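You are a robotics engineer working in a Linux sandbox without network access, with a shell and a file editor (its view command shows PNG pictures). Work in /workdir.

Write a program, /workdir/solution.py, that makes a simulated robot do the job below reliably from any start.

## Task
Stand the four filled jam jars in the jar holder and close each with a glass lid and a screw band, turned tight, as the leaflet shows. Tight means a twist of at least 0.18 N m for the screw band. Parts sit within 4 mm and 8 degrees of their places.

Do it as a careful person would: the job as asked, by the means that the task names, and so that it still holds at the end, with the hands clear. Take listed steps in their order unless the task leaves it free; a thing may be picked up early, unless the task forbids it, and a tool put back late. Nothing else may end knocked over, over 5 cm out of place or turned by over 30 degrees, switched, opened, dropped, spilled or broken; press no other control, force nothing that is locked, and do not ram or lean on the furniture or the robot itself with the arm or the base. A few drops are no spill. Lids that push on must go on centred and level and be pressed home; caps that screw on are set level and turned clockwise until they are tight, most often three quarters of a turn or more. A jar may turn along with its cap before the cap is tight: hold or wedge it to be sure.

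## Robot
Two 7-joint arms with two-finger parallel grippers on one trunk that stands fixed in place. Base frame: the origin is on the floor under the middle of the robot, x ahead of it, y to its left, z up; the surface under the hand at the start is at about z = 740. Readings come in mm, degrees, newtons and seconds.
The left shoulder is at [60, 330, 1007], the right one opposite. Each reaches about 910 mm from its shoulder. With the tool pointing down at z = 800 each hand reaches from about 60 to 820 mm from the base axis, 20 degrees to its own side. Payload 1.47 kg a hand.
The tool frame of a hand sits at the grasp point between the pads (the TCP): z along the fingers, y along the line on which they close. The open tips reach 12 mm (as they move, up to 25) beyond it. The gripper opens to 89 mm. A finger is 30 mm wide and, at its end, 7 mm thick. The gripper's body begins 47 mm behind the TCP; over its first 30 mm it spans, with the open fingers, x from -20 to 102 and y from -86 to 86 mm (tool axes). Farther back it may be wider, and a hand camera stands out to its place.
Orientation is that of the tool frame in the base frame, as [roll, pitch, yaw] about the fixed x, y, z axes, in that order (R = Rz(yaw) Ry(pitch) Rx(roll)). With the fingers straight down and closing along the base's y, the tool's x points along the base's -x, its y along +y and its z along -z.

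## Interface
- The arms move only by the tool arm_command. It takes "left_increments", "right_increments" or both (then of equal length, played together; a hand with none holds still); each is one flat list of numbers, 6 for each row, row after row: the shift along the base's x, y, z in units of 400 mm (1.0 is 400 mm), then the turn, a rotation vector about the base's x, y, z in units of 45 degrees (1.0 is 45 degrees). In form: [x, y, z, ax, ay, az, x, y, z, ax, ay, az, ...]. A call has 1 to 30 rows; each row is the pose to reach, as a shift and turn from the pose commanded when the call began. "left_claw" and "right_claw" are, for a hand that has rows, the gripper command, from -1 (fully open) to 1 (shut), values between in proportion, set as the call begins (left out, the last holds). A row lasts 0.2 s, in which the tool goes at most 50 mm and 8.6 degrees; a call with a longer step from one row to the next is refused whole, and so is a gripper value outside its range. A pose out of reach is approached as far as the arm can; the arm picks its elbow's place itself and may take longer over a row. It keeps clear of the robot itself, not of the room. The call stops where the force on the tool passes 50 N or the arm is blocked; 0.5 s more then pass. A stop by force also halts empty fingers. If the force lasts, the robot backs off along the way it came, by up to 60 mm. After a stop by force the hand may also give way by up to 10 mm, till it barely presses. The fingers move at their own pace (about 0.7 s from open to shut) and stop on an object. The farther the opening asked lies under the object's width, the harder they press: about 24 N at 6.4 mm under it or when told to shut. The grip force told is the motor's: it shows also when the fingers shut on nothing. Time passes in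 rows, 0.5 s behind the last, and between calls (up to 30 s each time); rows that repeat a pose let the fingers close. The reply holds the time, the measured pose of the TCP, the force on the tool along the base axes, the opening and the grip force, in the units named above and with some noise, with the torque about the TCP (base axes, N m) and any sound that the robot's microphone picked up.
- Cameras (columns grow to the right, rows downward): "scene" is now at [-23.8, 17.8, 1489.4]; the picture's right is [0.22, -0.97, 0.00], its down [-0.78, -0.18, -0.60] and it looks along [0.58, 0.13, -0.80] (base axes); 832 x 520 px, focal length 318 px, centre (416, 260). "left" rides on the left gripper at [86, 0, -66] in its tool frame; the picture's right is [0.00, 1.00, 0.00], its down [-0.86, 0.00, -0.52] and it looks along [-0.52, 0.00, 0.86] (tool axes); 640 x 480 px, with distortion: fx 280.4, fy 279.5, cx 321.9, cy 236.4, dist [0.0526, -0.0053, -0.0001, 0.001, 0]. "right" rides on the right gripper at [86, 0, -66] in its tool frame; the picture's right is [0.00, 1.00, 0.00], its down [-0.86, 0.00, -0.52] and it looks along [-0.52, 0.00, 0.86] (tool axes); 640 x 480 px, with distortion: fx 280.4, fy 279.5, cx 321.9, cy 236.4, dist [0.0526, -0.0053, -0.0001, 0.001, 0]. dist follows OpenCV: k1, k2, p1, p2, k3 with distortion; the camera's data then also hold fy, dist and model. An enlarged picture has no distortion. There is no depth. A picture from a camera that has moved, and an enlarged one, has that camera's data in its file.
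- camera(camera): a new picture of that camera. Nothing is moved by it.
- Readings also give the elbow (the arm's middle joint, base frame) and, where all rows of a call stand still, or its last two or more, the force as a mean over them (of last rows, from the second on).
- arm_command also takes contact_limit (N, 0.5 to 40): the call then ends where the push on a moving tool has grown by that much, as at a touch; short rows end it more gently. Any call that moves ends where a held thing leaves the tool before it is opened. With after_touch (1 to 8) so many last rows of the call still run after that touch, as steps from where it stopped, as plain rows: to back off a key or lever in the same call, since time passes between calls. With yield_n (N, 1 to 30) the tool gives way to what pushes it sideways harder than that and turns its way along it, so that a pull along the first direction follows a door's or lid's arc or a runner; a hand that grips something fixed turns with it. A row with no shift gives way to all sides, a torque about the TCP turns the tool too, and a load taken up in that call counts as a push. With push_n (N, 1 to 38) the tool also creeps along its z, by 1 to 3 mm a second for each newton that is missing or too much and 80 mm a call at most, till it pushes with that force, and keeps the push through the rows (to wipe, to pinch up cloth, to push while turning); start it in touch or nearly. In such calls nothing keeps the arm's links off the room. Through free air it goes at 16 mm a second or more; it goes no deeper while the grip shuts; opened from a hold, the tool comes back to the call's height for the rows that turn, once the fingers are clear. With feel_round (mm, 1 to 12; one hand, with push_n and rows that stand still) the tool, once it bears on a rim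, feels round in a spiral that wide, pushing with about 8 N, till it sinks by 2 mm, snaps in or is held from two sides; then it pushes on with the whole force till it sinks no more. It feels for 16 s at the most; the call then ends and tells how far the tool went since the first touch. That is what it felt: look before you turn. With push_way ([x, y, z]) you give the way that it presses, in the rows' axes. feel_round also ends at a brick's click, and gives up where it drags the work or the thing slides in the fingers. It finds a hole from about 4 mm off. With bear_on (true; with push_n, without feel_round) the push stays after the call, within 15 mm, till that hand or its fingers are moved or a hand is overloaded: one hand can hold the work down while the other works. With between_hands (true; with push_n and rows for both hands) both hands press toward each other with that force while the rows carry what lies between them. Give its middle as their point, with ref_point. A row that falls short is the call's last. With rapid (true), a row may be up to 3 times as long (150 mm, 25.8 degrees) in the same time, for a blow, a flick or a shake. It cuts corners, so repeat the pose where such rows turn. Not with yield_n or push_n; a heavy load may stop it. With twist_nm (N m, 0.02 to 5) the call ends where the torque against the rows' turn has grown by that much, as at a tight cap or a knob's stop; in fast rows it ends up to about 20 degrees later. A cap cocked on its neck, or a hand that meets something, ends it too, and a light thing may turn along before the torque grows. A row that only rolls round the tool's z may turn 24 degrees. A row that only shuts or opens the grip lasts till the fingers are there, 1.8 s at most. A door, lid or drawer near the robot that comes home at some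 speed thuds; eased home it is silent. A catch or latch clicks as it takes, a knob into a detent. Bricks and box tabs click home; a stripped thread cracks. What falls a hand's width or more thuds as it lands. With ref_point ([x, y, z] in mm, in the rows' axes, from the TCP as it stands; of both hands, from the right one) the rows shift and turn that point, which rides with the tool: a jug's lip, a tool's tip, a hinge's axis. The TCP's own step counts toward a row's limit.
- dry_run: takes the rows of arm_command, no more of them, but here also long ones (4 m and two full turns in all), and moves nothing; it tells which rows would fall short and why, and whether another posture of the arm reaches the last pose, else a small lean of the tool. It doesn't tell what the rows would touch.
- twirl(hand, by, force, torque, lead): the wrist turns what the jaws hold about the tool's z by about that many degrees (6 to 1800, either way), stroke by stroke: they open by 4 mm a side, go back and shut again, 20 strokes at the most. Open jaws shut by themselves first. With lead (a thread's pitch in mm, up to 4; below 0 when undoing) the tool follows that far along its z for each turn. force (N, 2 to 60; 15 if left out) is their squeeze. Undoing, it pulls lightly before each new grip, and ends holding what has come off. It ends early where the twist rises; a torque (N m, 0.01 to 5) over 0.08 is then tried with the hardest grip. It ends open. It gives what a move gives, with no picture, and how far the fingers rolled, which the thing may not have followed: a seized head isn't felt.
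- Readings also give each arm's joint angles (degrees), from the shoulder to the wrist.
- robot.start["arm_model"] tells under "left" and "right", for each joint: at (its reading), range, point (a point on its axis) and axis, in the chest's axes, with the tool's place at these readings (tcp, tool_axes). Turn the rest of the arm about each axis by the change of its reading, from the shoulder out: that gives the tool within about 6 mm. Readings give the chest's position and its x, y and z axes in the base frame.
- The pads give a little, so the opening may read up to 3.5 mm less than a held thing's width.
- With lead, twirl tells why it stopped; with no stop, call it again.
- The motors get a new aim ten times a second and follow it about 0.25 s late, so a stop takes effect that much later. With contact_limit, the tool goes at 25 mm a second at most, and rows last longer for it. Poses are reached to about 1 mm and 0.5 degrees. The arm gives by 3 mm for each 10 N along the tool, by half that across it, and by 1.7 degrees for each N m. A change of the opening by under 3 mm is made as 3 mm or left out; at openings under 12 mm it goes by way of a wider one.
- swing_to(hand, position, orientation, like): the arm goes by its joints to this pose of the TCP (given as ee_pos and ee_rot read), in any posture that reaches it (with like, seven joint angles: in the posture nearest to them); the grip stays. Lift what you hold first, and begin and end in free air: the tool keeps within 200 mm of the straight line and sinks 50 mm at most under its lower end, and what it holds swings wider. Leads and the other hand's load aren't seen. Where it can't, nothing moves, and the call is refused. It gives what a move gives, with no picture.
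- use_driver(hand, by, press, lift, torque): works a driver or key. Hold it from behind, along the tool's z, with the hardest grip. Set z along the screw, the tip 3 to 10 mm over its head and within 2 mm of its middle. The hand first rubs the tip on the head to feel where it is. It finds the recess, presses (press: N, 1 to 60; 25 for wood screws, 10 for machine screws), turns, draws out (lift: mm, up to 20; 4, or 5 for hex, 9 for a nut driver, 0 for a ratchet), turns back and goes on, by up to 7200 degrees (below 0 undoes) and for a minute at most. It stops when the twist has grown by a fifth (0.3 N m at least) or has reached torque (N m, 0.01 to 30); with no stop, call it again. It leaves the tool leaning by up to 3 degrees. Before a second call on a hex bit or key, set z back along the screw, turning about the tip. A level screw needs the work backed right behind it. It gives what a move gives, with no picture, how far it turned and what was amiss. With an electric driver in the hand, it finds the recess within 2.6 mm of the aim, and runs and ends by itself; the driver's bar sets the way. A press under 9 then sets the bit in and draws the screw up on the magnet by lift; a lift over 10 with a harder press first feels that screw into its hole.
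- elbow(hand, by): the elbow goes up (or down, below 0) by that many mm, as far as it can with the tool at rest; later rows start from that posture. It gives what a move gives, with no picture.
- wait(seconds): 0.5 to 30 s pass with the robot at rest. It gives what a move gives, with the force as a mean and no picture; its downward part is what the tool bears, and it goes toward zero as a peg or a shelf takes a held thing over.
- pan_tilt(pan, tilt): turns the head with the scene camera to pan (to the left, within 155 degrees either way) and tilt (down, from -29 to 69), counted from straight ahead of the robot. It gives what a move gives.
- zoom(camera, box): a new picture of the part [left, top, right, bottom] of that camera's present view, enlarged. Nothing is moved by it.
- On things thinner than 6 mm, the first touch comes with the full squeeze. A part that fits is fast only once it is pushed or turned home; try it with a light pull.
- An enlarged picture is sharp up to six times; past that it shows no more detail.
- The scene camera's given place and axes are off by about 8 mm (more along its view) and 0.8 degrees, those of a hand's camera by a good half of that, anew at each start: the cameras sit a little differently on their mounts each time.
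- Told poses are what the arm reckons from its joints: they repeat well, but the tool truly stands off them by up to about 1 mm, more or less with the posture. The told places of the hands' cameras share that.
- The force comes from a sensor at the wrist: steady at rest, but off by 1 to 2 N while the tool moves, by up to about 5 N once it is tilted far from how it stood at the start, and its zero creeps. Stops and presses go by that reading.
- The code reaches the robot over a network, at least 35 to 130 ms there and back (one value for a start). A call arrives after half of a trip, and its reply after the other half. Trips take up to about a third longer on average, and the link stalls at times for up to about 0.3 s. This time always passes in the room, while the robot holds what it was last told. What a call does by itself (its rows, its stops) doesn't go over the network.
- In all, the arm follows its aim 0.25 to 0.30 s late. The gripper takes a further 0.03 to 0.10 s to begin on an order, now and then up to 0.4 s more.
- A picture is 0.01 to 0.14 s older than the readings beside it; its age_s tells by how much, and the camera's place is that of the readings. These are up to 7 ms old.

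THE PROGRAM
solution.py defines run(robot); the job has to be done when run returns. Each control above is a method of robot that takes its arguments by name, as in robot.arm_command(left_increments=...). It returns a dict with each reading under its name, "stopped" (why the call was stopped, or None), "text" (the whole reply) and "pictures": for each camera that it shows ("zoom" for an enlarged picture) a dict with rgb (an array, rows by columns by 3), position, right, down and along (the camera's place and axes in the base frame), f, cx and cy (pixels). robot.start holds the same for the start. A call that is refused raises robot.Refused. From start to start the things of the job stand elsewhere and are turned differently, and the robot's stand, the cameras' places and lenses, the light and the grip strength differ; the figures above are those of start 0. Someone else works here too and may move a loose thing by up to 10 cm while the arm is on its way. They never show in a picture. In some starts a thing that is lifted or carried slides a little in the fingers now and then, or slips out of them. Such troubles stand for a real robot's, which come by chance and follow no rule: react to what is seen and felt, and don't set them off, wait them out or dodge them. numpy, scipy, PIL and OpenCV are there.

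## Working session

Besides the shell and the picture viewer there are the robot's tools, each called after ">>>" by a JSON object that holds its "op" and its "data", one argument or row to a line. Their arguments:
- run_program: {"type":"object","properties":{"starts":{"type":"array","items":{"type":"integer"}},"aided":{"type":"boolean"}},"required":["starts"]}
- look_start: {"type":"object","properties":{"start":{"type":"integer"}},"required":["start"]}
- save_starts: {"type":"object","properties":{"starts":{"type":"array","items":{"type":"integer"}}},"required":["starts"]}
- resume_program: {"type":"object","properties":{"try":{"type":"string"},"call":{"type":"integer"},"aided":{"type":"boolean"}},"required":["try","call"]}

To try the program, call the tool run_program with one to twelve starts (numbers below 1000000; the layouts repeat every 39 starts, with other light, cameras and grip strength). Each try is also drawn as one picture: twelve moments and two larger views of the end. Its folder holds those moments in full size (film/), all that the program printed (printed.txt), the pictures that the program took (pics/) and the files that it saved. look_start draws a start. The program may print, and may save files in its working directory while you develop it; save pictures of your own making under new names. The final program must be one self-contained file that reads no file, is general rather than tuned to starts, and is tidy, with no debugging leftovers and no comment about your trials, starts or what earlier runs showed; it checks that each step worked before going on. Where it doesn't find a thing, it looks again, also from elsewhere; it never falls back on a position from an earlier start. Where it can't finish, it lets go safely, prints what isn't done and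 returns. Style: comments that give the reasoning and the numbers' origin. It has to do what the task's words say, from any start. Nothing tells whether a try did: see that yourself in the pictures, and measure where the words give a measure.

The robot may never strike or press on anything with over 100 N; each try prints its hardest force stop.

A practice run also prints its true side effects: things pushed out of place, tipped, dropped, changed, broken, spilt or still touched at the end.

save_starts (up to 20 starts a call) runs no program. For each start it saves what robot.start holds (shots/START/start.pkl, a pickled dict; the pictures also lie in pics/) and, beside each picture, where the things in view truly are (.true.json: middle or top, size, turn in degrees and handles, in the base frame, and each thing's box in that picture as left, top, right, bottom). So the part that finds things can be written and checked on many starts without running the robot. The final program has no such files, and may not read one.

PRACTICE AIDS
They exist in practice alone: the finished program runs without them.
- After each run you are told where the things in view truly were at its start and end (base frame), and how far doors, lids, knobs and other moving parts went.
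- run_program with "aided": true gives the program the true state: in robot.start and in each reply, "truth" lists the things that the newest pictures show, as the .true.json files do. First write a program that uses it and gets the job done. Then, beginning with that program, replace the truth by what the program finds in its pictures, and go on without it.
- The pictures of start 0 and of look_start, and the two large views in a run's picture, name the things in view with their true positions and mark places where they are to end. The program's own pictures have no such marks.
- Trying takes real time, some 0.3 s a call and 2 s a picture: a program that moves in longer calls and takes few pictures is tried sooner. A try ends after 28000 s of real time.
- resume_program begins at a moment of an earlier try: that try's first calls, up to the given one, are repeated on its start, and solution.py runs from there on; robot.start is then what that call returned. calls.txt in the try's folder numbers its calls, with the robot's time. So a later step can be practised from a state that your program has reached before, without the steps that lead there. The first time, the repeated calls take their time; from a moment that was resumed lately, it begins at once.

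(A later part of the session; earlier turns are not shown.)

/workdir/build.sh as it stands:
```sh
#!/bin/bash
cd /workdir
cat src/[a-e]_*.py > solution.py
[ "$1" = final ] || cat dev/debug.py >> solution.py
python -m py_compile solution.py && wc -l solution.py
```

```bash
cd /workdir && for r in 15 3; do grep -E -B6 "left the tool" runs/036_start$r/log.txt | grep -E "TAKE|left the tool" | sed -e 's/  */ /g' -e 's/ q \[.*stopped/ stopped/' | cut -c1-150; done; grep -A4 "HOVER" runs/036_start15/log.txt | grep HOVER | tail -22 | tr '\n' ' '
```

```text
[157] TAKE right ('jar', [483.0, 89.0, 740.0], 13) ('pose', 73, 0.0)
[161] arm_c r [482.4 89. 898.4] [179.9 0.1 72.2] F [-0.2, 0.0, -0.3] gap 0.0 stopped in row 5 (right hand): the held thing left the tool; the commande
[173] TAKE left ('jar', [310.0, -297.0, 740.0], -69) ('pose', -69, 0.0)
[177] arm_c l [ 311. -296.1 888.4] [-179.7 -0.2 -69.3] F [0.1, 0.2, -0.1] gap 0.0 stopped in row 5 (left hand): the held thing left the tool; the comm
[191] TAKE left ('jar', [294.0, -309.0, 740.0], -73) ('pose', -73, 0.0)
[195] arm_c l [ 293.5 -309.8 883.7] [179.9 0.1 -72.9] F [0.1, -0.2, 0.3] gap 0.0 stopped in row 5 (left hand): the held thing left the tool; the comma
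[209] TAKE right ('jar', [512.0, 113.0, 740.0], -142) ('pose', 38, 0.0)
[213] arm_c r [511.9 112.8 899.9] [-179.9 0.2 38.5] F [-0.3, 0.2, -0.5] gap 4.7 stopped in row 5 (right hand): the held thing left the tool; the comma
[205] TAKE left ('jar', [319.0, -217.0, 740.0], -174) ('pose', 6, 0.0)
[209] arm_c l [ 319.2 -216.4 898.6] [-179.8 0. 6.2] F [0.0, 0.1, -0.1] gap 0.0 stopped in row 5 (left hand): the held thing left the tool; the command
[115] HOVER left ('jar', [611.0, 118.0, 740.0], 16)  ('pose', 316, 0.0) [130] HOVER left ('jar', [714.0, 76.0, 740.0], -30)  ('pose', 90, 0.0) [153] HOVER right ('jar', [480.0, 87.0, 740.0], 13)  ('pose', 73, 0.0) [169] HOVER left ('jar', [311.0, -297.0, 740.0], -69)  ('pose', -69, 0.0) [186] HOVER left ('jar', [294.0, -310.0, 740.0], -73)  ('pose', -73, 0.0) [204] HOVER right ('jar', [510.0, 111.0, 740.0], -141)  ('pose', 39, 0.0) [221] HOVER right ('jar', [433.0, 84.0, 740.0], -10)  ('pose', 50, 0.0) [244] HOVER right ('jar', [376.0, -154.0, 740.0], -99)  ('pose', 81, 0.0) [285] HOVER left ('jar', [704.0, 200.0, 740.0], 61)  ('pose', 61, 0.0) [327] HOVER right ('jar', [309.0, -332.0, 740.0], -64)  ('pose', -64, 0.0) [369] HOVER right ('lid', [442.0, -313.0, 740.0], 0)  ('pose', 75, 0.0) [395] HOVER right ('lid', [444.0, -249.0, 740.0], 0)  ('pose', 90, 0.0) [419] HOVER right ('lid', [832.0, -332.0, 740.0], 0)  ('pose', 15, 16.0) [443] HOVER left ('lid', [557.0, 216.0, 740.0], 0)  ('pose', 345, 0.0) [485] HOVER right ('band', [642.0, -278.0, 740.0], 0)  ('pose', 330, 0.0) [510] HOVER right ('band', [751.0, -319.0, 740.0], 0)  ('pose', 285, 0.0) [534] HOVER right ('band', [726.0, -16.0, 740.0], 0)  ('pose', 30, 8.0) [574] HOVER left ('band', [340.0, -32.0, 740.0], 0)  ('pose', 315, 0.0) [614] HOVER right ('band', [526.0, -110.0, 821.0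], 28)  ('pose', 43, 0.0) [625] HOVER right ('band', [525.0, -19.0, 821.0], 44)  ('pose', 44, 0.0) [636] HOVER right ('band', [618.0, -110.0, 821.0], 22)  ('pose', 52, 0.0) [647] HOVER right ('band', [617.0, -19.0, 821.0], 29)  ('pose', 44, 0.0) 
```

```bash
cd /workdir && cp -r src /tmp/src_036 && ./build.sh final && awk 'length>120{print FILENAME":"FNR": "length}' src/*.py; python -m pyflakes solution.py 2>&1 | head; python -m pycodestyle --max-line-length=120 solution.py 2>&1 | head; sed -n '/^class Job/,$p' src/e_job.py | sed -n 1,75p
```

```text
1231 solution.py
src/b_vision.py:348: 121
src/e_job.py:59: 121
src/e_job.py:172: 122
python3.13: No module named pyflakes
python3.13: No module named pycodestyle
class Job:
    def __init__(self, robot):
        self.robot = robot
        self.arms = (Arm(robot, 'left', 1), Arm(robot, 'right', -1))
        self.head = Camera(robot, 'scene')
        self.table = None
        self.tight = []

    # --- Moving about ---

    def other(self, arm):
        return self.arms[arm is self.arms[0]]

    def lift(self, arm):
        if arm.place[2] < TRAVEL - 5:
            arm.move(arm.pose.at_height(TRAVEL), step=25)

    def stow(self, arm):
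        self.lift(arm)
        pose, heading = arm.pose, arm.heading(arm.place)
        if abs(pose.tilt) > 70:  # after a handover: back off from the other hand
            arm.move(pose.shifted(-40 * pose.axes[:, 2]), step=15)
            arm.move(arm.sideways(pose.tilt))
        elif pose.place[2] < TRAVEL + 120 and pose.tilt > 20:  # stretched out low: draw in before the joints swing
            arm.move(Pose(arm.shoulder + 450 * direction(heading), heading))
        arm.park()

    def travel(self, arm, goal):
        """Up, across and down, with the other arm out of the way; a small correction goes straight."""
        self.stow(self.other(arm))
        if apart(arm.place, goal.place) > 15 or abs(wrap(arm.pose.yaw - goal.yaw)) > 15:
            for z in (TRAVEL, TRAVEL + 50, TRAVEL + 100):
                start, end = (pose.at_height(max(z, pose.place[2])) for pose in (arm.pose, goal))
                if all(self.table.off_fixtures(pose.hand(89)).min() > 10 for pose in arm.line(start, end, 20)):
                    break
            for pose in (start, end):
                if np.linalg.norm(pose.place - arm.place) > 5 or abs(wrap(arm.pose.yaw - pose.yaw)) > 5:
                    arm.move(pose)
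            if end.place[2] - goal.place[2] < 1:
                return
        arm.move(goal)

    def ways_round(self, load, part):
        return [load.pose_over(part.place, part.yaw + angle) for angle in range(0, 360, 360 // (load.kind.facets or 24))]

    def best_pose(self, arm, load, part, spared, most_roll=150):
        """The cost and the pose of the best way to hold a part that stands as `part` does."""
        best = (math.inf, None)
        for pose in self.ways_round(load, part):
            poses = [pose, pose.at_height(TRAVEL)]
            if part.place[2] > TABLE + 5:  # a stack is first looked at from beside it
                poses.append(poses[1].shifted(-ASIDE * direction(pose.yaw)))
            if all(map(arm.reaches, poses)) and abs(arm.roll(pose)) < (most_roll if abs(load.tilt) < 20 else 65):
                room = min(self.table.clearance(pose.hand(load.kind.width + SLACK), spared),
                           self.table.clearance(arm.wrist(pose)) - 60, arm.wrist(pose)[2] - TABLE - 60)
                # Room counts most; then a wrist that needn't lean, turn far or be stretched to the end.
                cost = (300 / np.clip(room, 0.1, 25) + abs(load.tilt) + abs(arm.roll(pose) - arm.roll(arm.pose)) / 50
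                        + max(max(map(arm.stretch, poses)) - 632, 0)
                        + 40 * sum(abs(wrap(pose.yaw - yaw, 180)) < 35 for yaw in part.failed))
                if room > 2 and cost < best[0]:
                    best = (cost, pose)
        return best

    # --- Looking ---

    def overview(self, pan=0):
        """Four enlarged head pictures that cover all the table within reach."""
        for arm in self.arms:
            self.stow(arm)
        self.robot.pan_tilt(pan=pan, tilt=52)
        wide = self.head.view()
        return [self.head.close_up(wide, np.array([x, y, TABLE]), 212) for x in (430, 760) for y in (-260, 290)]

    def prepare(self):
        """Finds the holder, calibrates the three cameras on it and maps the table."""
```

```bash
cd /workdir && ls && wc -l src/*.py && cat build.sh && cat src/a_head.py src/b_vision.py
```

```text
__pycache__
build.sh
dev
out
pics
runs
shots
solution.py
src
start0
   56 src/a_head.py
  381 src/b_vision.py
  102 src/c_table.py
  244 src/d_arm.py
  448 src/e_job.py
 1231 total
#!/bin/bash
cd /workdir
cat src/[a-e]_*.py > solution.py
[ "$1" = final ] || cat dev/debug.py >> solution.py
python -m py_compile solution.py && wc -l solution.py
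"""Stand four jam jars in their holder, lay a glass lid on each and screw a band down on it.

The head camera maps the table. Each hand camera is then calibrated on the holder, and every
grasp and every placing is aimed by fitting the part's known edges to a close picture. A part
is measured again while it is held, because it may have slid. All lengths are mm, all angles
degrees, all places in the base frame.
"""
import functools
import itertools
import math
from dataclasses import dataclass, replace

import cv2
import numpy as np
from scipy import ndimage
from scipy.optimize import least_squares, minimize
from scipy.spatial import KDTree
from scipy.spatial.transform import Rotation

TABLE = 740.0  # height of the work surface, as given for this robot
UP = np.array([0.0, 0.0, 1.0])

# The holder, measured in pictures: a board with four hexagonal sockets whose flats face its x.
BOARD_HALF, BOARD_TOP = 96.0, 14.0
SOCKET_PITCH, SOCKET_OUTER, SOCKET_INNER, SOCKET_WALL = 92.0, 33.0, 27.0, 18.0
SOCKET_OFFSETS = np.array([[x, y, 0] for x in (-0.5, 0.5) for y in (-0.5, 0.5)]) * SOCKET_PITCH


def wrap(angle, period=360.0):
    """The same angle within half a period of zero."""
    return (angle + period / 2) % period - period / 2


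def turn(axis, angle):
    return Rotation.from_euler(axis, angle, degrees=True).as_matrix()


def direction(angle):
    """Level unit vectors at these bearings."""
    a = np.radians(angle)
    return np.stack([np.cos(a), np.sin(a), np.zeros_like(a)], axis=-1)


def unit(vectors):
    return vectors / np.maximum(np.linalg.norm(vectors, axis=-1, keepdims=True), 1e-9)


def bearing_of(axes):
    return math.degrees(math.atan2(axes[1, 0], axes[0, 0]))


def apart(a, b):
    """Level distance of two places."""
    return math.hypot(a[0] - b[0], a[1] - b[1])


# ---------------------------------------------------------------------------------------------
# Pictures
# ---------------------------------------------------------------------------------------------

class View:
    """A picture and its camera. `mount` corrects the told camera: shift and turn in its own axes."""

    def __init__(self, picture, mount=np.zeros(6)):
        self.picture, self.mount = picture, mount
        axes = np.array([picture['right'], picture['down'], picture['along']], float)
        self.origin = np.array(picture['position'], float) + mount[:3] @ axes
        self.axes = Rotation.from_rotvec(mount[3:], degrees=True).as_matrix().T @ axes
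        self.height, self.width = picture['rgb'].shape[:2]

    def project(self, points):
        """Pixel coordinates (array indices) of points; those behind the camera land far outside."""
        pic = self.picture
        local = (np.asarray(points) - self.origin) @ self.axes.T
        depth = np.maximum(local[..., 2], 1e-3)
        x, y = np.clip(local[..., 0] / depth, -2.5, 2.5), np.clip(local[..., 1] / depth, -2.5, 2.5)
        if pic.get('dist') is not None:
            k1, k2, p1, p2, k3 = pic['dist']
            r2 = x * x + y * y
            radial = 1 + r2 * (k1 + r2 * (k2 + r2 * k3))
            x, y = (x * radial + 2 * p1 * x * y + p2 * (r2 + 2 * x * x),
                    y * radial + 2 * p2 * x * y + p1 * (r2 + 2 * y * y))
        return np.stack([pic['cx'] + pic['f'] * x, pic['cy'] + pic.get('fy', pic['f']) * y], -1) - 0.5

    def scale(self, points):
        """Pixels per mm at these points."""
        return self.picture['f'] / np.maximum((np.asarray(points) - self.origin) @ self.axes[2], 1.0)

    def inside(self, pixels, border=0):
        return ((pixels >= border) & (pixels <= np.array([self.width, self.height]) - 1 - border)).all(-1)

    def tones(self, blur=0.0):
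        """Log colours: their differences don't depend on exposure. The offset quiets dark grain."""
        tones = np.log(self.picture['rgb'].astype(np.float32) + 12)
        return cv2.GaussianBlur(tones, (0, 0), blur) if blur else tones


class Grid:
    """A rectangle of the table in square cells, indexed [x, y]."""

    def __init__(self, low, high, step):
        self.low, self.step = np.array(low[:2], float), step
        self.x, self.y = np.meshgrid(np.arange(low[0], high[0], step), np.arange(low[1], high[1], step),
                                     indexing='ij')

    def cell(self, points):
        index = np.rint((np.asarray(points)[..., :2] - self.low) / self.step).astype(int)
        return (np.clip(index[..., 0], 0, self.x.shape[0] - 1), np.clip(index[..., 1], 0, self.x.shape[1] - 1))

    def square(self, side):
        return np.ones((int(side / self.step) | 1,) * 2, np.uint8)


WORKSPACE = Grid((200, -560), (1000, 620), 2.5)


def from_above(views, grid, z):
    """The views laid onto the level plane at height z, as colours relative to the bare table.

    Returns redness (log R/G), yellowness (log G/B) and brightness; NaN where no view reaches.
    The table fills most of every view, so the median is its colour whatever the light.
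    """
    points = np.stack([grid.x, grid.y, np.full_like(grid.x, z)], -1)
    total, count = np.zeros(points.shape, np.float32), np.zeros(grid.x.shape, np.float32)
    for view in views:
        pixels = view.project(points).astype(np.float32)
        seen = view.inside(pixels, 1)
        if seen.any():
            blur = 0.3 * grid.step * np.median(view.scale(points[seen]))
            total[seen] += cv2.remap(view.tones(blur), pixels, None, cv2.INTER_LINEAR)[seen]
            count += seen
    tones = total / np.where(count > 0, count, np.nan)[..., None]
    planes = np.stack([tones[..., 0] - tones[..., 1], tones[..., 1] - tones[..., 2], tones.mean(-1)])
    if not count.any():
        return planes
    return planes - np.nanmedian(planes, axis=(1, 2))[:, None, None]


def around(plane, grid, radius):
    """For every cell, the plane's values at 16 points on a circle about it."""
    shifts = direction(np.arange(16) * 22.5) * radius / grid.step
    return np.stack([cv2.warpAffine(plane, np.float32([[1, 0, -s[1]], [0, 1, -s[0]]]), plane.shape[::-1],
                                    borderValue=np.nan) for s in shifts])


def most(stack):
    """The value that two thirds of the circle reach: glints and neighbours may spoil the rest."""
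    return np.partition(np.nan_to_num(stack, nan=-1.0), 5, axis=0)[5]


def likeness(kind, views, grid):
    """How much each cell looks like the middle of a part of this kind; about 1 at a plain one."""
    if kind is JAR:  # red in every slice up to the jam's surface, and bare table round about
        slices = []
        for z in (10, 28, 46, 61):
            red, yellow, _ = from_above(views, grid, TABLE + z)
            jam = np.clip((red - np.maximum(yellow - 0.3, 0)) / 0.45, 0, 1)
            slices.append(np.nan_to_num(around(jam, grid, 14)).mean(0))
        crowded = -most(-around(np.abs(red) + np.abs(yellow), grid, 50))
        # From steeply above the sides mirror the table, so the jam itself counts most.
        return np.average(slices, 0, (1, 1, 2, 3)) * (crowded < 0.6)
    if kind is LID:  # an orange ring round a pale middle
        red, yellow, bright = from_above(views, grid, TABLE + 8)
        ring = around(red - np.maximum(yellow - 0.55, 0), grid, 19.7)
        contrast = most(ring - np.maximum(around(red, grid, 11), around(red, grid, 31)))
        return contrast / 0.3 * (most(around(bright, grid, 7)) > -0.55)
    # A band: a golden ring round a hole, with a plain table beyond its wall.
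    red, yellow, bright = from_above(views, grid, TABLE + 20)
    gold = yellow - 3 * np.maximum(-red, 0) - np.maximum(red - 0.7, 0)
    outside = most(around(gold, grid, 21.5) - np.fmax(around(gold, grid, 34), 0))
    hole = most(around(bright, grid, 21.5) - around(bright, grid, 9))
    return np.minimum(outside / 0.6, hole / 0.3 + 0.5)  # in an upturned one little of the hole shows


def spot(kind, views, grid):
    """Places that look like a part of this kind, the best first."""
    score = cv2.blur(likeness(kind, views, grid).astype(np.float32), (3, 3) if kind is JAR else (1, 1))
    peaks = np.argwhere((score > 0.55) & (score == cv2.dilate(score, grid.square(50))))
    found = []
    for i, j in sorted(peaks.tolist(), key=lambda p: -score[p[0], p[1]]):
        place = np.array([grid.x[i, j], grid.y[i, j], TABLE])
        if all(apart(place, other) > 40 for other in found):
            found.append(place)
    return found


def spot_holder(views, grid):
    """Middle and yaw of the four teal sockets, or None."""
    red, yellow, _ = from_above(views, grid, TABLE + BOARD_TOP + SOCKET_WALL / 2)
    teal = np.nan_to_num(np.clip(-red / 0.4, 0, 1) * (yellow < 0.9)).astype(np.float32)
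    patch = Grid((-110, -110), (110 + grid.step, 110 + grid.step), grid.step)
    cells = np.stack([patch.x, patch.y, np.zeros_like(patch.x)], -1)
    best = (0.45, None)  # the least correlation that counts
    for yaw in range(-90, 90, 3):  # the pattern repeats after half a turn
        local = (cells @ turn('z', yaw))[:, :, None] - SOCKET_OFFSETS
        apothem = (local @ direction(np.arange(6) * 60.0).T).max(-1).min(-1)
        walls = np.exp(-((apothem - (SOCKET_INNER + SOCKET_OUTER) / 2) / 6) ** 2).astype(np.float32)
        match = cv2.matchTemplate(teal + 0.02 * (np.indices(teal.shape).sum(0) % 2).astype(np.float32),
                                  walls, cv2.TM_CCOEFF_NORMED)
        i, j = np.unravel_index(match.argmax(), match.shape)
        if match[i, j] > best[0]:
            best = (match[i, j], (np.array([grid.x[i, j] + 110, grid.y[i, j] + 110, TABLE]), float(yaw)))
    return best[1]


# ---------------------------------------------------------------------------------------------
# Fitting known edges to pictures
# ---------------------------------------------------------------------------------------------

RUN = 6  # edge points come in runs of this many, each along about 12 mm of one edge


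@dataclass
class Edges:
    """Points on a thing's edges, in its own frame (origin under its middle, z up).

    A point can be seen where one of its two `faces` (normals) looks toward the camera.
    """
    points: np.ndarray
    tangents: np.ndarray
    faces: np.ndarray

    def __add__(self, other):
        return Edges(np.vstack([self.points, other.points]), np.vstack([self.tangents, other.tangents]),
                     np.vstack([self.faces, other.faces]))

    def above(self, z):
        keep = np.repeat(self.points[:, 2].reshape(-1, RUN).mean(1) > z, RUN)
        return Edges(self.points[keep], self.tangents[keep], self.faces[keep])

    def placed(self, origin, axes):
        return Edges(self.points @ axes.T + origin, self.tangents @ axes.T, self.faces @ axes.T)


def rim(points, bearings, z, side):
    """A level edge; side says where it shows: 'near' to or 'far' from the camera, or 'all' round."""
    out = direction(bearings)
    normal = {'near': out, 'far': -out, 'all': 0 * out + UP}[side]
    return Edges(points + z * UP, direction(bearings + 90), np.stack([normal, normal], 1))


def circle(radius, z, side):
    bearings = (np.arange(12 * RUN) + 0.5) * 30 / RUN
    return rim(radius * direction(bearings), bearings, z, side)


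def hexagon(apothem, z, side):
    """With a corner toward x. The corners themselves are left out."""
    bearings = np.repeat(30 + np.arange(6) * 60.0, 2 * RUN)
    offsets = np.tile(np.linspace(-0.48, 0.48, 2 * RUN), 6)[:, None]
    return rim(apothem * (direction(bearings) + offsets * direction(bearings + 90)), bearings, z, side)


def upright_edges(radius, low, high):
    """The six standing edges of a hexagonal body with a corner toward x."""
    bearings = np.repeat(np.arange(6) * 60.0, 2 * RUN)
    points = radius * direction(bearings) + np.tile(np.linspace(low, high, 2 * RUN), 6)[:, None] * UP
    return Edges(points, 0 * points + UP, np.stack([direction(bearings - 30), direction(bearings + 30)], 1))


class Contrast:
    """Scores from 0 to 1 how well a picture, blurred by `blur` mm near a point, bears out a thing's edges.

    The step in colour across the edge is averaged over each run, where grain and clutter cancel
    out. A run counts half at a step of `half`, and never over 1, so glints can't outvote the rest.
    """

    def __init__(self, view, kind, near, blur, half):
        self.view, self.edges, self.half = view, kind.edges, half
        sigma = max(blur * float(view.scale(near)), 0.8)
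        self.blur = sigma / float(view.scale(near))
        tones = view.tones(sigma) * sigma * math.sqrt(2 * math.pi)  # slopes then read as the height of the step
        if kind.by_hue:
            tones = tones - tones[..., 1:2]
        self.slopes = np.gradient(tones, axis=1), np.gradient(tones, axis=0)

    def __call__(self, origins, axes):
        """For a stack of poses."""
        edges, back = self.edges, np.swapaxes(axes, 1, 2)
        sight = unit((self.view.origin - origins)[:, None] @ axes - edges.points[RUN // 2::RUN])
        facing = (edges.faces[RUN // 2::RUN] * sight[:, :, None]).sum(-1).max(-1)
        weights = np.clip(facing / 0.1, 0, 1)
        runs = weights.any(0)
        if not runs.any():
            return np.zeros(len(origins))
        points, tangents = edges.points[np.repeat(runs, RUN)], edges.tangents[np.repeat(runs, RUN)]
        pixels = self.view.project(points @ back + origins[:, None])
        along = unit(self.view.project((points + 0.2 * tangents) @ back + origins[:, None]) - pixels)
        right, down = (cv2.remap(slope, pixels.astype(np.float32), None, cv2.INTER_LINEAR) for slope in self.slopes)
        across = right * along[..., 1:] - down * along[..., :1]
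        steps = np.linalg.norm(across.reshape(len(origins), -1, RUN, 3).mean(2), axis=-1)
        return (weights[:, runs] * steps / (steps + self.half)).sum(1) / np.maximum(weights.sum(1), 1)


def climb(score, start, spread, stride):
    """The top of the hill of score(stack of numbers) that `start` stands on.

    Each number is held lightly to within `spread` of where it began; `stride` is the hill's width.
    """
    free = np.flatnonzero(spread)
    strides = np.eye(len(start))[free] * stride
    probes = 0.2 * np.vstack([np.zeros(len(free)), np.eye(len(free)), -np.eye(len(free))])

    def loss(steps):
        shifts = (steps + probes) @ strides
        values = 0.005 * ((shifts[:, free] / spread[free]) ** 2).sum(1) - score(start + shifts)
        return values[0], (values[1:1 + len(free)] - values[1 + len(free):]) / 0.4

    return start + minimize(loss, np.zeros(len(free)), jac=True, method='L-BFGS-B', bounds=[(-12, 12)] * len(free),
                            options={'maxfun': 30, 'ftol': 1e-5}).x @ strides


def locate(view, kind, origin, axes, search, spread):
    """Finds a thing near a given pose. Returns its origin, its axes and its score.

    The six numbers are shifts along and turns about the thing's own axes. A raster of half-width
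    `search` is tried first; the best few are then refined, each number by about `spread`.
    """
    def poses(numbers):
        return origin + numbers[..., :3] @ axes.T, axes @ turn('xyz', numbers[..., 3:])

    size = np.linalg.norm(kind.edges.points[:, :2], axis=1).mean()
    # From a blur of 3 % of the thing's radius down to the sharpness of a close picture.
    coarse, middle, fine = (Contrast(view, kind, origin, blur, half)
                            for blur, half in zip(np.geomspace(size / 30, 0.35, 3), (0.12, 0.2, 0.3)))
    lever = np.array([1, 1, 1, *[57.3 / np.linalg.norm(kind.edges.points, axis=1).mean()] * 3])  # degrees to a mm
    steps = 2.2 * coarse.blur * lever
    counts = np.ceil(np.array(search) / steps)
    trials = steps * np.array(list(itertools.product(*(np.arange(-n, n + 1) for n in counts))))
    scores = np.concatenate([coarse(*poses(batch)) for batch in np.array_split(trials, len(trials) // 500 + 1)])
    rivals = []
    for _ in range(4):  # neighbouring edges of one part can mimic each other
        numbers = trials[scores.argmax()]
        scores[(np.abs(trials - numbers) <= 1.1 * steps).all(1)] = -1
        for contrast in (coarse, middle, fine):
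            numbers = climb(lambda stack: contrast(*poses(stack)), numbers, np.array(spread), contrast.blur * lever)
        rivals.append(numbers)
    scores = Contrast(view, kind, origin, fine.blur, 0.1)(*poses(np.array(rivals)))
    return *poses(rivals[scores.argmax()]), float(scores.max())


@dataclass(frozen=True, eq=False)
class Kind:
    """What is known of one kind of part, measured in side views of it."""
    name: str
    width: float  # between the pads
    radius: float
    height: float
    edges: Edges
    facets: int = 0  # in so many ways round the pads fit it; 0 if it is round
    by_hue: bool = False  # its edges part two hues, so mere shading is to be ignored
    seat: float = 0.0  # of its foot above the foot of the part that it goes on
    hold: float = 0.0  # height of the point that belongs between the pads
    tips: float = 0.0  # height down to which the fingertips go
    fallen: tuple = ()  # of a fallen part: its proper kind, and where its foot and axes now lie

    @property
    def proper(self):
        return self.fallen[0] if self.fallen else self


# A socket's wall: its outline against the board, and its floor's far edge.
SOCKET = Kind('socket', 2 * SOCKET_OUTER, 38.0, SOCKET_WALL,
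              hexagon(SOCKET_OUTER, 0, 'near') + hexagon(SOCKET_OUTER, SOCKET_WALL, 'far')
              + hexagon(SOCKET_INNER, 0, 'far'), facets=6, by_hue=True)
# The jar is a hexagonal body up to 52 with a round glass neck. The tips stay above the socket's wall.
JAR_BODY = (hexagon(26, 2.5, 'near') + upright_edges(30, 6, 49) + hexagon(26, 52, 'near')
            + circle(21.5, 59.3, 'near'))
JAR = Kind('jar', 52.0, 30.0, 74.0,
           JAR_BODY + circle(18.3, 60.3, 'far') + circle(21.5, 74.3, 'far') + circle(18.3, 74.3, 'near'),
           facets=6, hold=42.0, tips=26.0)
JAR_BULK = ((30.0, 56.0), (23.0, 74.0))  # radius and top of the body and of the threaded neck
# The lid is a glass plug 6 high, a rubber ring on it and a glass disc on top. The tips stay above the jar's thread.
LID = Kind('lid', 44.0, 22.0, 15.5,
           circle(22, 6.1, 'near') + circle(22.1, 8.4, 'all') + circle(17, 8.2, 'all') + circle(21.7, 13.2, 'far'),
           seat=68.0, hold=10.5, tips=3.5)
# The band is a thin tube with a flange round the hole in its top. Before it is turned it rests on the thread.
BAND = Kind('band', 51.5, 26.0, 20.5, circle(18, 20.1, 'all') + circle(24.9, 20.1, 'all') + circle(25.7, -1, 'near'),
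            seat=-1.0, hold=13.0, tips=4.0)
KINDS = (JAR, LID, BAND)

# How the parts may come to lie after a fall: a lid or a band upside down, a jar on a flat side.
# That is held across two corners and near its foot, which leaves its shoulder to the other hand.
ON_SIDE = (np.array([17.0, 0.0, 26.0]), turn('y', -90) @ turn('z', 30))
FALLEN = {
    JAR: Kind('jar', 60.0, 58.0, 52.0, (JAR_BODY + circle(21.5, 74.3, 'near')).placed(*ON_SIDE),
              facets=2, hold=26.0, tips=16.0, fallen=(JAR, *ON_SIDE)),
    LID: replace(LID, hold=7.5, tips=2.5, fallen=(LID, LID.height * UP, turn('y', 180)),
                 edges=circle(21.7, 2.3, 'near') + circle(22, 7.1, 'near') + circle(22, 9.4, 'all')
                 + circle(17, 9.4, 'near') + circle(16.3, 15.5, 'far')),
    BAND: replace(BAND, fallen=(BAND, BAND.height * UP, turn('y', 180)),
                  edges=circle(25.2, 0.5, 'near') + circle(18, 1, 'far') + circle(25.6, 21, 'all')
                  + circle(23.3, 21, 'all')),
}

HOLDER = replace(SOCKET, name='holder', edges=functools.reduce(
    Edges.__add__, (SOCKET.edges.placed(offset + BOARD_TOP * UP, turn('z', 30)) for offset in SOCKET_OFFSETS)))


def recognise(view, kind, place, reach):
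    """Fits a part, upright or fallen, to the table within `reach` of a place. Returns kind, place, yaw and score."""
    fits = []
    for guise in (kind, FALLEN[kind]):
        turns = 180 / guise.facets * (2 if guise.fallen else 1) if guise.facets else 0  # a lying jar has two unlike ends
        origin, axes, score = locate(view, guise, place, np.eye(3), (reach, reach, 0, 0, 0, turns),
                                     (5, 5, 0, 0, 0, min(turns, 10)))
        fits.append((guise, origin, bearing_of(axes), score))
    if kind is not LID:
        return max(fits, key=lambda fit: fit[3])
    # A lid's edges are much alike either way up, but its ring is redder than its middle by 0.3 to 0.4
    # when it is seen through the glass and by 0.8 when it lies bare.
    tones = view.tones()
    ring, middle = (np.median(cv2.remap(tones[..., 0] - tones[..., 1], pixels[None], None, cv2.INTER_LINEAR))
                    for radius in (19.6, 8)
                    for pixels in [view.project(circle(radius, 8.8, 'all').points + fits[0][1]).astype(np.float32)])
    return fits[int(ring - middle > 0.58)]


def sight_holder(view, centre, yaw):
    """Where points of the holder are in this view; None if it isn't within a few mm of the given pose."""
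    origin, axes, score = locate(view, HOLDER, centre, turn('z', yaw), (14, 14, 14, 0, 0, 2), (12, 12, 15, 2, 2, 2))
    return view.project(HOLDER.edges.points[::2 * RUN] @ axes.T + origin) if score > 0.55 else None


def fit_mount(views, sightings, centre, yaw, spread):
    """The holder's x, y and yaw and the camera's mount that explain the sightings, and the miss that remains.

    Each of the nine numbers may be off by its `spread`.
    """
    def residuals(change):
        points = HOLDER.edges.points[::2 * RUN] @ turn('z', yaw + change[2]).T + centre + [*change[:2], 0]
        misses = [(View(view.picture, change[3:]).project(points) - pixels) / view.scale(points)[:, None]
                  for view, pixels in zip(views, sightings)]
        return np.r_[np.ravel(misses), change / spread]

    fit = least_squares(residuals, np.zeros(9), x_scale=spread)
    return centre + [*fit.x[:2], 0], yaw + fit.x[2], fit.x[3:], math.sqrt(np.mean(fit.fun[:-9] ** 2))
```

```bash
cd /workdir && cat src/c_table.py src/d_arm.py
```

```text
# ---------------------------------------------------------------------------------------------
# What is on the table
# ---------------------------------------------------------------------------------------------

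FOUND = 0.55  # least score of a fit: a part scores 0.6 to 0.9, clutter up to 0.5


@dataclass(eq=False)
class Part:
    kind: Kind
    place: np.ndarray  # under its middle
    yaw: float = 0.0
    failed: tuple = ()  # yaws at which the hand didn't get hold of it

    def measure(self, view, search, level=True):
        """Sets the place from a close picture. Returns the lean, or None if the part isn't there.

        Where it is known to stand level at a known height, the fit is surer for being told so.
        """
        kind, turns = self.kind, 12 if self.kind.facets else 0
        if kind is JAR and self.place[2] > TABLE + 5:  # a socket or a hand hides its foot
            kind = replace(kind, edges=kind.edges.above(SOCKET_WALL + 2))
        place, axes, score = locate(view, kind, self.place, turn('z', self.yaw), (search, search, 0, 0, 0, turns),
                                    (5, 5, *((0.7, 0, 0) if level else (2, 3, 3)), turns / 2))
        if score < FOUND:
            return None
        place = place + kind.height / 2 * (axes[:, 2] - UP)
        self.place, self.yaw = np.r_[place[:2], self.place[2] if level else place[2]], bearing_of(axes)
        return math.degrees(math.acos(min(axes[2, 2], 1.0)))


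class Table:
    """The fixtures, the holder and the loose parts: everything a hand has to keep clear of."""

    def __init__(self, views, centre, yaw):
        self.centre, self.yaw = centre, yaw
        # Each stack begins with its socket and grows by a jar, a lid and a band.
        self.stacks = [[Part(SOCKET, centre + turn('z', yaw) @ offset + BOARD_TOP * UP, yaw + 30)]
                       for offset in SOCKET_OFFSETS]
        self.loose = []
        self.grid = grid = Grid((200, -750), (1200, 800), 5.0)
        red, yellow, _ = from_above(views, grid, TABLE)
        # The table's own colour varies by under 0.06, the palest fixture differs by 0.2.
        bare = cv2.blur(np.nan_to_num(np.abs(red) + np.abs(yellow), nan=1.0), (3, 3)) < 0.12
        bare |= self.off_board(np.stack([grid.x, grid.y, 0 * grid.x], -1)) < 20
        patches, _ = ndimage.label(bare)
        foreign = (patches != np.bincount(patches[bare]).argmax()).astype(np.uint8)
        # No part of the job covers a square of 90 mm, so what does is a fixture, or unseen.
        fixed = cv2.morphologyEx(foreign, cv2.MORPH_OPEN, grid.square(90), borderValue=0)
        fixed[-10:] = 1
        # One that hides the table up to the far end stands upright: a wall, or a leaflet, which
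        # leans back at a slope of 1.7. The others are boards with things under 30 mm high on them.
        upright = np.cumprod(fixed[::-1], axis=0)[::-1]
        # A leaflet's sides run straight back from its foot; the wedge that it hides beside them is bare.
        depth = upright.sum(0).astype(float)
        depth = np.where(depth > ndimage.maximum_filter1d(depth, 21) - 4, depth, ndimage.minimum_filter1d(depth, 21))
        behind_foot = grid.step * (np.arange(1 - len(fixed), 1)[:, None] + depth)
        height = np.maximum(30.0 * (fixed - upright), 1.7 * behind_foot)
        levels = (np.arange(70) + 0.5) * grid.step
        self.room = ndimage.distance_transform_edt(levels > height[..., None], sampling=grid.step) - grid.step / 2

    def off_board(self, points):
        """Level distance from the holder's board."""
        local = np.abs((points - self.centre) @ turn('z', self.yaw))[..., :2]
        return np.linalg.norm(np.maximum(local - BOARD_HALF, 0), axis=-1)

    def off_fixtures(self, points):
        level = np.clip((points[..., 2] - TABLE) // self.grid.step, 0, self.room.shape[2] - 1).astype(int)
        return self.room[(*self.grid.cell(points), level)]

    def clearance(self, points, spared=()):
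        """The least distance from these points to anything but the table top and the spared parts."""
        z = points[..., 2]
        least = min(self.off_fixtures(points).min(),
                    np.hypot(self.off_board(points), np.maximum(z - TABLE - BOARD_TOP, 0)).min())
        for part in itertools.chain(self.loose, *self.stacks):
            if part not in spared:
                level, kind = np.hypot(points[..., 0] - part.place[0], points[..., 1] - part.place[1]), part.kind
                for radius, top in JAR_BULK if kind is JAR else [(kind.radius, kind.height)]:
                    gaps = np.hypot(np.maximum(level - radius, 0), np.maximum(z - part.place[2] - top, 0))
                    least = min(least, gaps.min())
        return least

    def has_room_for(self, place):
        """Whether a part that isn't on the map yet could stand here."""
        return (self.off_board(place) > 10 and self.off_fixtures(place) > 10
                and all(apart(place, part.place) > 35 for part in self.loose))

    def hides(self, point, view):
        """Whether a stack stands in the line of sight: what seems to lie at that point is then a part of the stack."""
        sight = point + np.arange(0, 200, 5)[:, None] * unit(view.origin - point)
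        return any(apart(spot, stack[-1].place) < 15 and spot[2] < stack[-1].place[2] + stack[-1].kind.height
                   for stack in self.stacks for spot in sight)

    def lying(self, kind):
        return [part for part in self.loose if part.kind.proper is kind]

    def waiting_for(self, kind):
        """The stacks whose next part is of this kind."""
        return [stack for stack in self.stacks if len(stack) == 1 + KINDS.index(kind)]


# ---------------------------------------------------------------------------------------------
# The arms
# ---------------------------------------------------------------------------------------------

class Trouble(Exception):
    """A step didn't work out."""


def tilt_from(forward, down):
    """Of fingers that point this way. They get to point upward only by leaning backward, hence -200 to 160."""
    return wrap(math.degrees(math.atan2(forward, down)) + 20) - 20


@dataclass(frozen=True)
class Pose:
    """Of the TCP. The tool's x, the camera's side, has bearing `yaw`; the fingers lean that way by `tilt`."""
    place: np.ndarray
    yaw: float
    tilt: float = 0.0

    @property
    def axes(self):
        return turn('xyz', [180, -self.tilt, self.yaw])

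    def hand(self, gap):
        """Points on the gripper at this opening."""
        return self.place + hand_outline(gap) @ self.axes.T

    def shifted(self, by):
        return replace(self, place=self.place + by)

    def at_height(self, z):
        return self.shifted((z - self.place[2]) * UP)


@dataclass(frozen=True)
class Load:
    """A part in the hand: its foot and its axes, both in tool axes."""
    kind: Kind
    offset: np.ndarray
    axes: np.ndarray

    @property
    def tilt(self):
        """The tilt of the tool at which the part is level."""
        return tilt_from(self.axes[0, 2], -self.axes[2, 2])

    def pose_over(self, place, yaw):
        """The tool's pose when the part stands at this place."""
        pose = Pose(place, yaw, self.tilt)
        return pose.shifted(-pose.axes @ self.offset)


def ideal_load(kind, tilt, tips=None):
    """How to hold a part: the pads' lower corner at the height `tips`, and kind.hold well inside that corner."""
    rise, lean = kind.hold - (tips or kind.tips), math.radians(tilt)
    from_side = min(15.0, rise / 2 / max(math.sin(lean), 1e-6))  # the pads are 30 wide
    from_end = (rise - from_side * math.sin(lean)) / math.cos(lean)
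    held_at = np.array([from_side - 15, 0, finger_reach(kind.width) - from_end])
    axes = Pose(0 * UP, 0, tilt).axes.T
    return Load(kind, held_at - kind.hold * axes[:, 2], axes)


def finger_reach(gap):
    """How far the tips stand beyond the TCP; they swing on an arc, measured from the side."""
    return float(np.interp(gap, [20, 44, 52, 62, 75, 89], [25.1, 23.6, 22.5, 20.6, 17.1, 12.1]))


@functools.lru_cache(maxsize=None)
def hand_outline(gap):
    """Points on the gripper at this opening, in tool axes, from side views of it."""
    tip, pad, knuckle = finger_reach(gap), gap / 2, 50 + 0.42 * gap
    boxes = [((-15, 15), (pad, pad + 7), (tip - 10, tip)),  # fingertip
             ((-15, 15), (pad, pad + 13), (tip - 50, tip - 10)),  # finger
             ((-8, 8), (pad, (pad + 13 + knuckle) / 2), (-50, tip - 50)),  # its link
             ((-8, 8), (pad, knuckle), (-80, -45)),  # its knuckle
             ((-26, 26), (0, 52), (-85, -47)),  # the body's narrow end
             ((-40, 40), (0, 52), (-250, -85)),  # body and wrist
             ((-56, -30), (0, 17), (-115, -76)),  # connector
             ((35, 112), (0, 20), (-100, -52))]  # camera
    half = []
    for box in boxes:
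        lines = [np.linspace(low, high, math.ceil((high - low) / 12) + 1) for low, high in box]
        points = np.array(list(itertools.product(*lines)))
        half.append(points[((points == np.min(box, 1)) | (points == np.max(box, 1))).any(1)])
    half = np.vstack(half)
    return np.vstack([half, half * [1, -1, 1]])


class Camera:
    def __init__(self, robot, name):
        self.robot, self.name = robot, name
        self.mount = np.zeros(6)

    def view(self):
        return View(self.robot.camera(camera=self.name)['pictures'][self.name], self.mount)

    def close_up(self, wide, middle, radius):
        """An enlarged view of what lies within `radius` of a point; `wide` is the present view."""
        half = float(wide.scale(middle)) * radius * np.array([wide.width / wide.height, 1])
        size = np.array([wide.width, wide.height])
        half = np.minimum(half, size / 2)
        centre = np.clip(wide.project(middle), half, size - half)
        box = np.r_[centre - half, centre + half].tolist()
        return View(self.robot.zoom(camera=self.name, box=box)['pictures']['zoom'], self.mount)

    def look_at(self, part):
        kind = part.kind
        return self.close_up(self.view(), part.place + kind.height / 2 * UP, kind.radius + kind.height / 4 + 16)


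class Arm:
    def __init__(self, robot, name, side):
        self.robot, self.name, self.side = robot, name, side
        self.shoulder = np.array([60.0, 330.0 * side, 1007.0])
        self.rest = Pose(np.array([480.0, 350.0 * side, 1100.0]), 0.0)  # out of the head camera's way
        self.camera = Camera(robot, name)
        self.readings = dict(robot.start)
        self.parked = False
        self.load = None

    def call(self, control, **arguments):
        """Works a control that moves this arm, and returns why it stopped early, if it did."""
        self.readings = getattr(self.robot, control)(**arguments)
        self.parked = False
        return self.readings['stopped']

    @property
    def place(self):
        return np.array(self.readings[self.name + '_ee_pos'])

    @property
    def axes(self):
        return turn('xyz', self.readings[self.name + '_ee_rot'])

    @property
    def pose(self):
        _, across, along = self.axes.T
        yaw = math.degrees(math.atan2(across[0], -across[1]))
        return Pose(self.place, yaw, tilt_from(along @ direction(yaw), -along[2]))

    @property
    def gap(self):
        return self.readings[self.name + '_finger_gap']

    @property
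    def empty(self):
        """Whether squeezing fingers have nothing between them."""
        return self.gap < 10

    def holds(self, kind):
        """The pads' give and a band's flutes keep the opening within 3.5 of the width."""
        return abs(self.gap - kind.width) < 3.5

    def carried(self, load):
        """The part in the hand, as it stands now."""
        return Part(load.kind, self.place + self.axes @ load.offset, bearing_of(self.axes @ load.axes))

    def heading(self, place):
        return math.degrees(math.atan2(place[1] - self.shoulder[1], place[0] - self.shoulder[0]))

    def roll(self, pose):
        """The yaw counted from the arm's heading. The last joint follows it, and ends at 175."""
        return wrap(pose.yaw - self.heading(pose.place))

    def wrist(self, pose):
        """By the arm model it lies 247 behind the TCP and 76 off the tool's axis, toward the shoulder."""
        along = pose.axes[:, 2]
        toward = self.shoulder - pose.place
        return pose.place - 247 * along + 76 * unit(toward - (toward @ along) * along)

    def stretch(self, pose):
        return float(np.linalg.norm(self.wrist(pose) - self.shoulder))

    def reaches(self, pose):
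        # Straight, the arm spans 649. Within 210 of the shoulder it folds against its base, and
        # reaching inward to less than 360 it throws its elbow outward, where a wall may stand.
        nearest = 210 + np.clip(1.2 * self.side * (self.shoulder[1] - pose.place[1]), 0, 150)
        return self.stretch(pose) < 644 and apart(pose.place, self.shoulder) > nearest and abs(self.roll(pose)) < 150

    def line(self, start, goal, step):
        """Poses on the way, at most `step` mm and 7.5 degrees apart.

        The way curves round the shoulder, so it stays in reach, and it never rolls past the last joint's end.
        """
        ends = [(apart(pose.place, self.shoulder), self.heading(pose.place), pose.place[2], self.roll(pose), pose.tilt)
                for pose in (start, goal)]
        for count in itertools.count(2):
            poses = [Pose(self.shoulder + reach * direction(heading), heading + roll, tilt).at_height(z)
                     for reach, heading, z, roll, tilt in np.linspace(*ends, count)]
            if all(np.linalg.norm(b.place - a.place) < step and math.hypot(wrap(b.yaw - a.yaw), b.tilt - a.tilt) < 7.5
                   for a, b in zip(poses, poses[1:])):
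                return poses[1:]

    def follow(self, poses, **options):
        """Runs through the poses, 30 to a call. Returns why it stopped early, if it did."""
        for first in range(0, len(poses), 30):
            rows = [np.r_[(pose.place - self.place) / 400,
                          Rotation.from_matrix(pose.axes @ self.axes.T).as_rotvec(degrees=True) / 45]
                    for pose in poses[first:first + 30]]
            stopped = self.call('arm_command', **{self.name + '_increments': np.ravel(rows).tolist()}, **options)
            if stopped:
                return stopped
        return None

    def move(self, goal, step=35.0):
        """A straight move through free air."""
        for _ in range(2):  # an arm that was pressing on something springs back and needs a second go
            stopped = self.follow(self.line(self.pose, goal, step))
            if stopped:
                raise Trouble(f'the {self.name} arm was {stopped}')
            if np.linalg.norm(self.place - goal.place) < 4:
                return
        raise Trouble(f'the {self.name} arm fell short')

    def feel(self, goal, force, step=2.5):
        """A slow move that ends at a touch. The stop lags, so short rows keep the touch light."""
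        return self.follow(self.line(self.pose, goal, step), contact_limit=force)

    def grip(self, gap):
        """Drives the fingers to this opening; 0 squeezes whatever is between them."""
        if abs(self.gap - gap) > 3 or gap == 0:  # smaller changes aren't made
            parked = self.parked
            self.call('arm_command', **{self.name + '_increments': [0.0] * 12, self.name + '_claw': 1 - 2 * gap / 89})
            self.parked = parked

    def swing(self, goal, like):
        """Goes by the joints, into the posture nearest to `like`. The same angles mirror each other in the two arms."""
        stopped = self.call('swing_to', hand=self.name, position=goal.place.tolist(),
                            orientation=[180, -goal.tilt, goal.yaw], like=like)
        if stopped:
            raise Trouble(f'the {self.name} arm was {stopped}')

    def sideways(self, tilt):
        """Fingers level and pointing toward the other arm; the camera is on top if the tilt is positive."""
        tilt = math.copysign(90, tilt)
        return Pose(np.array([380.0, 120.0 * self.side, 1165.0]), -tilt * self.side, tilt)

    def park(self):
        if not self.parked:
            self.swing(self.rest, [0, -11, 0, 107, 0, 84, 0])  # the elbow on top, the roll midway
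            self.parked = True
```

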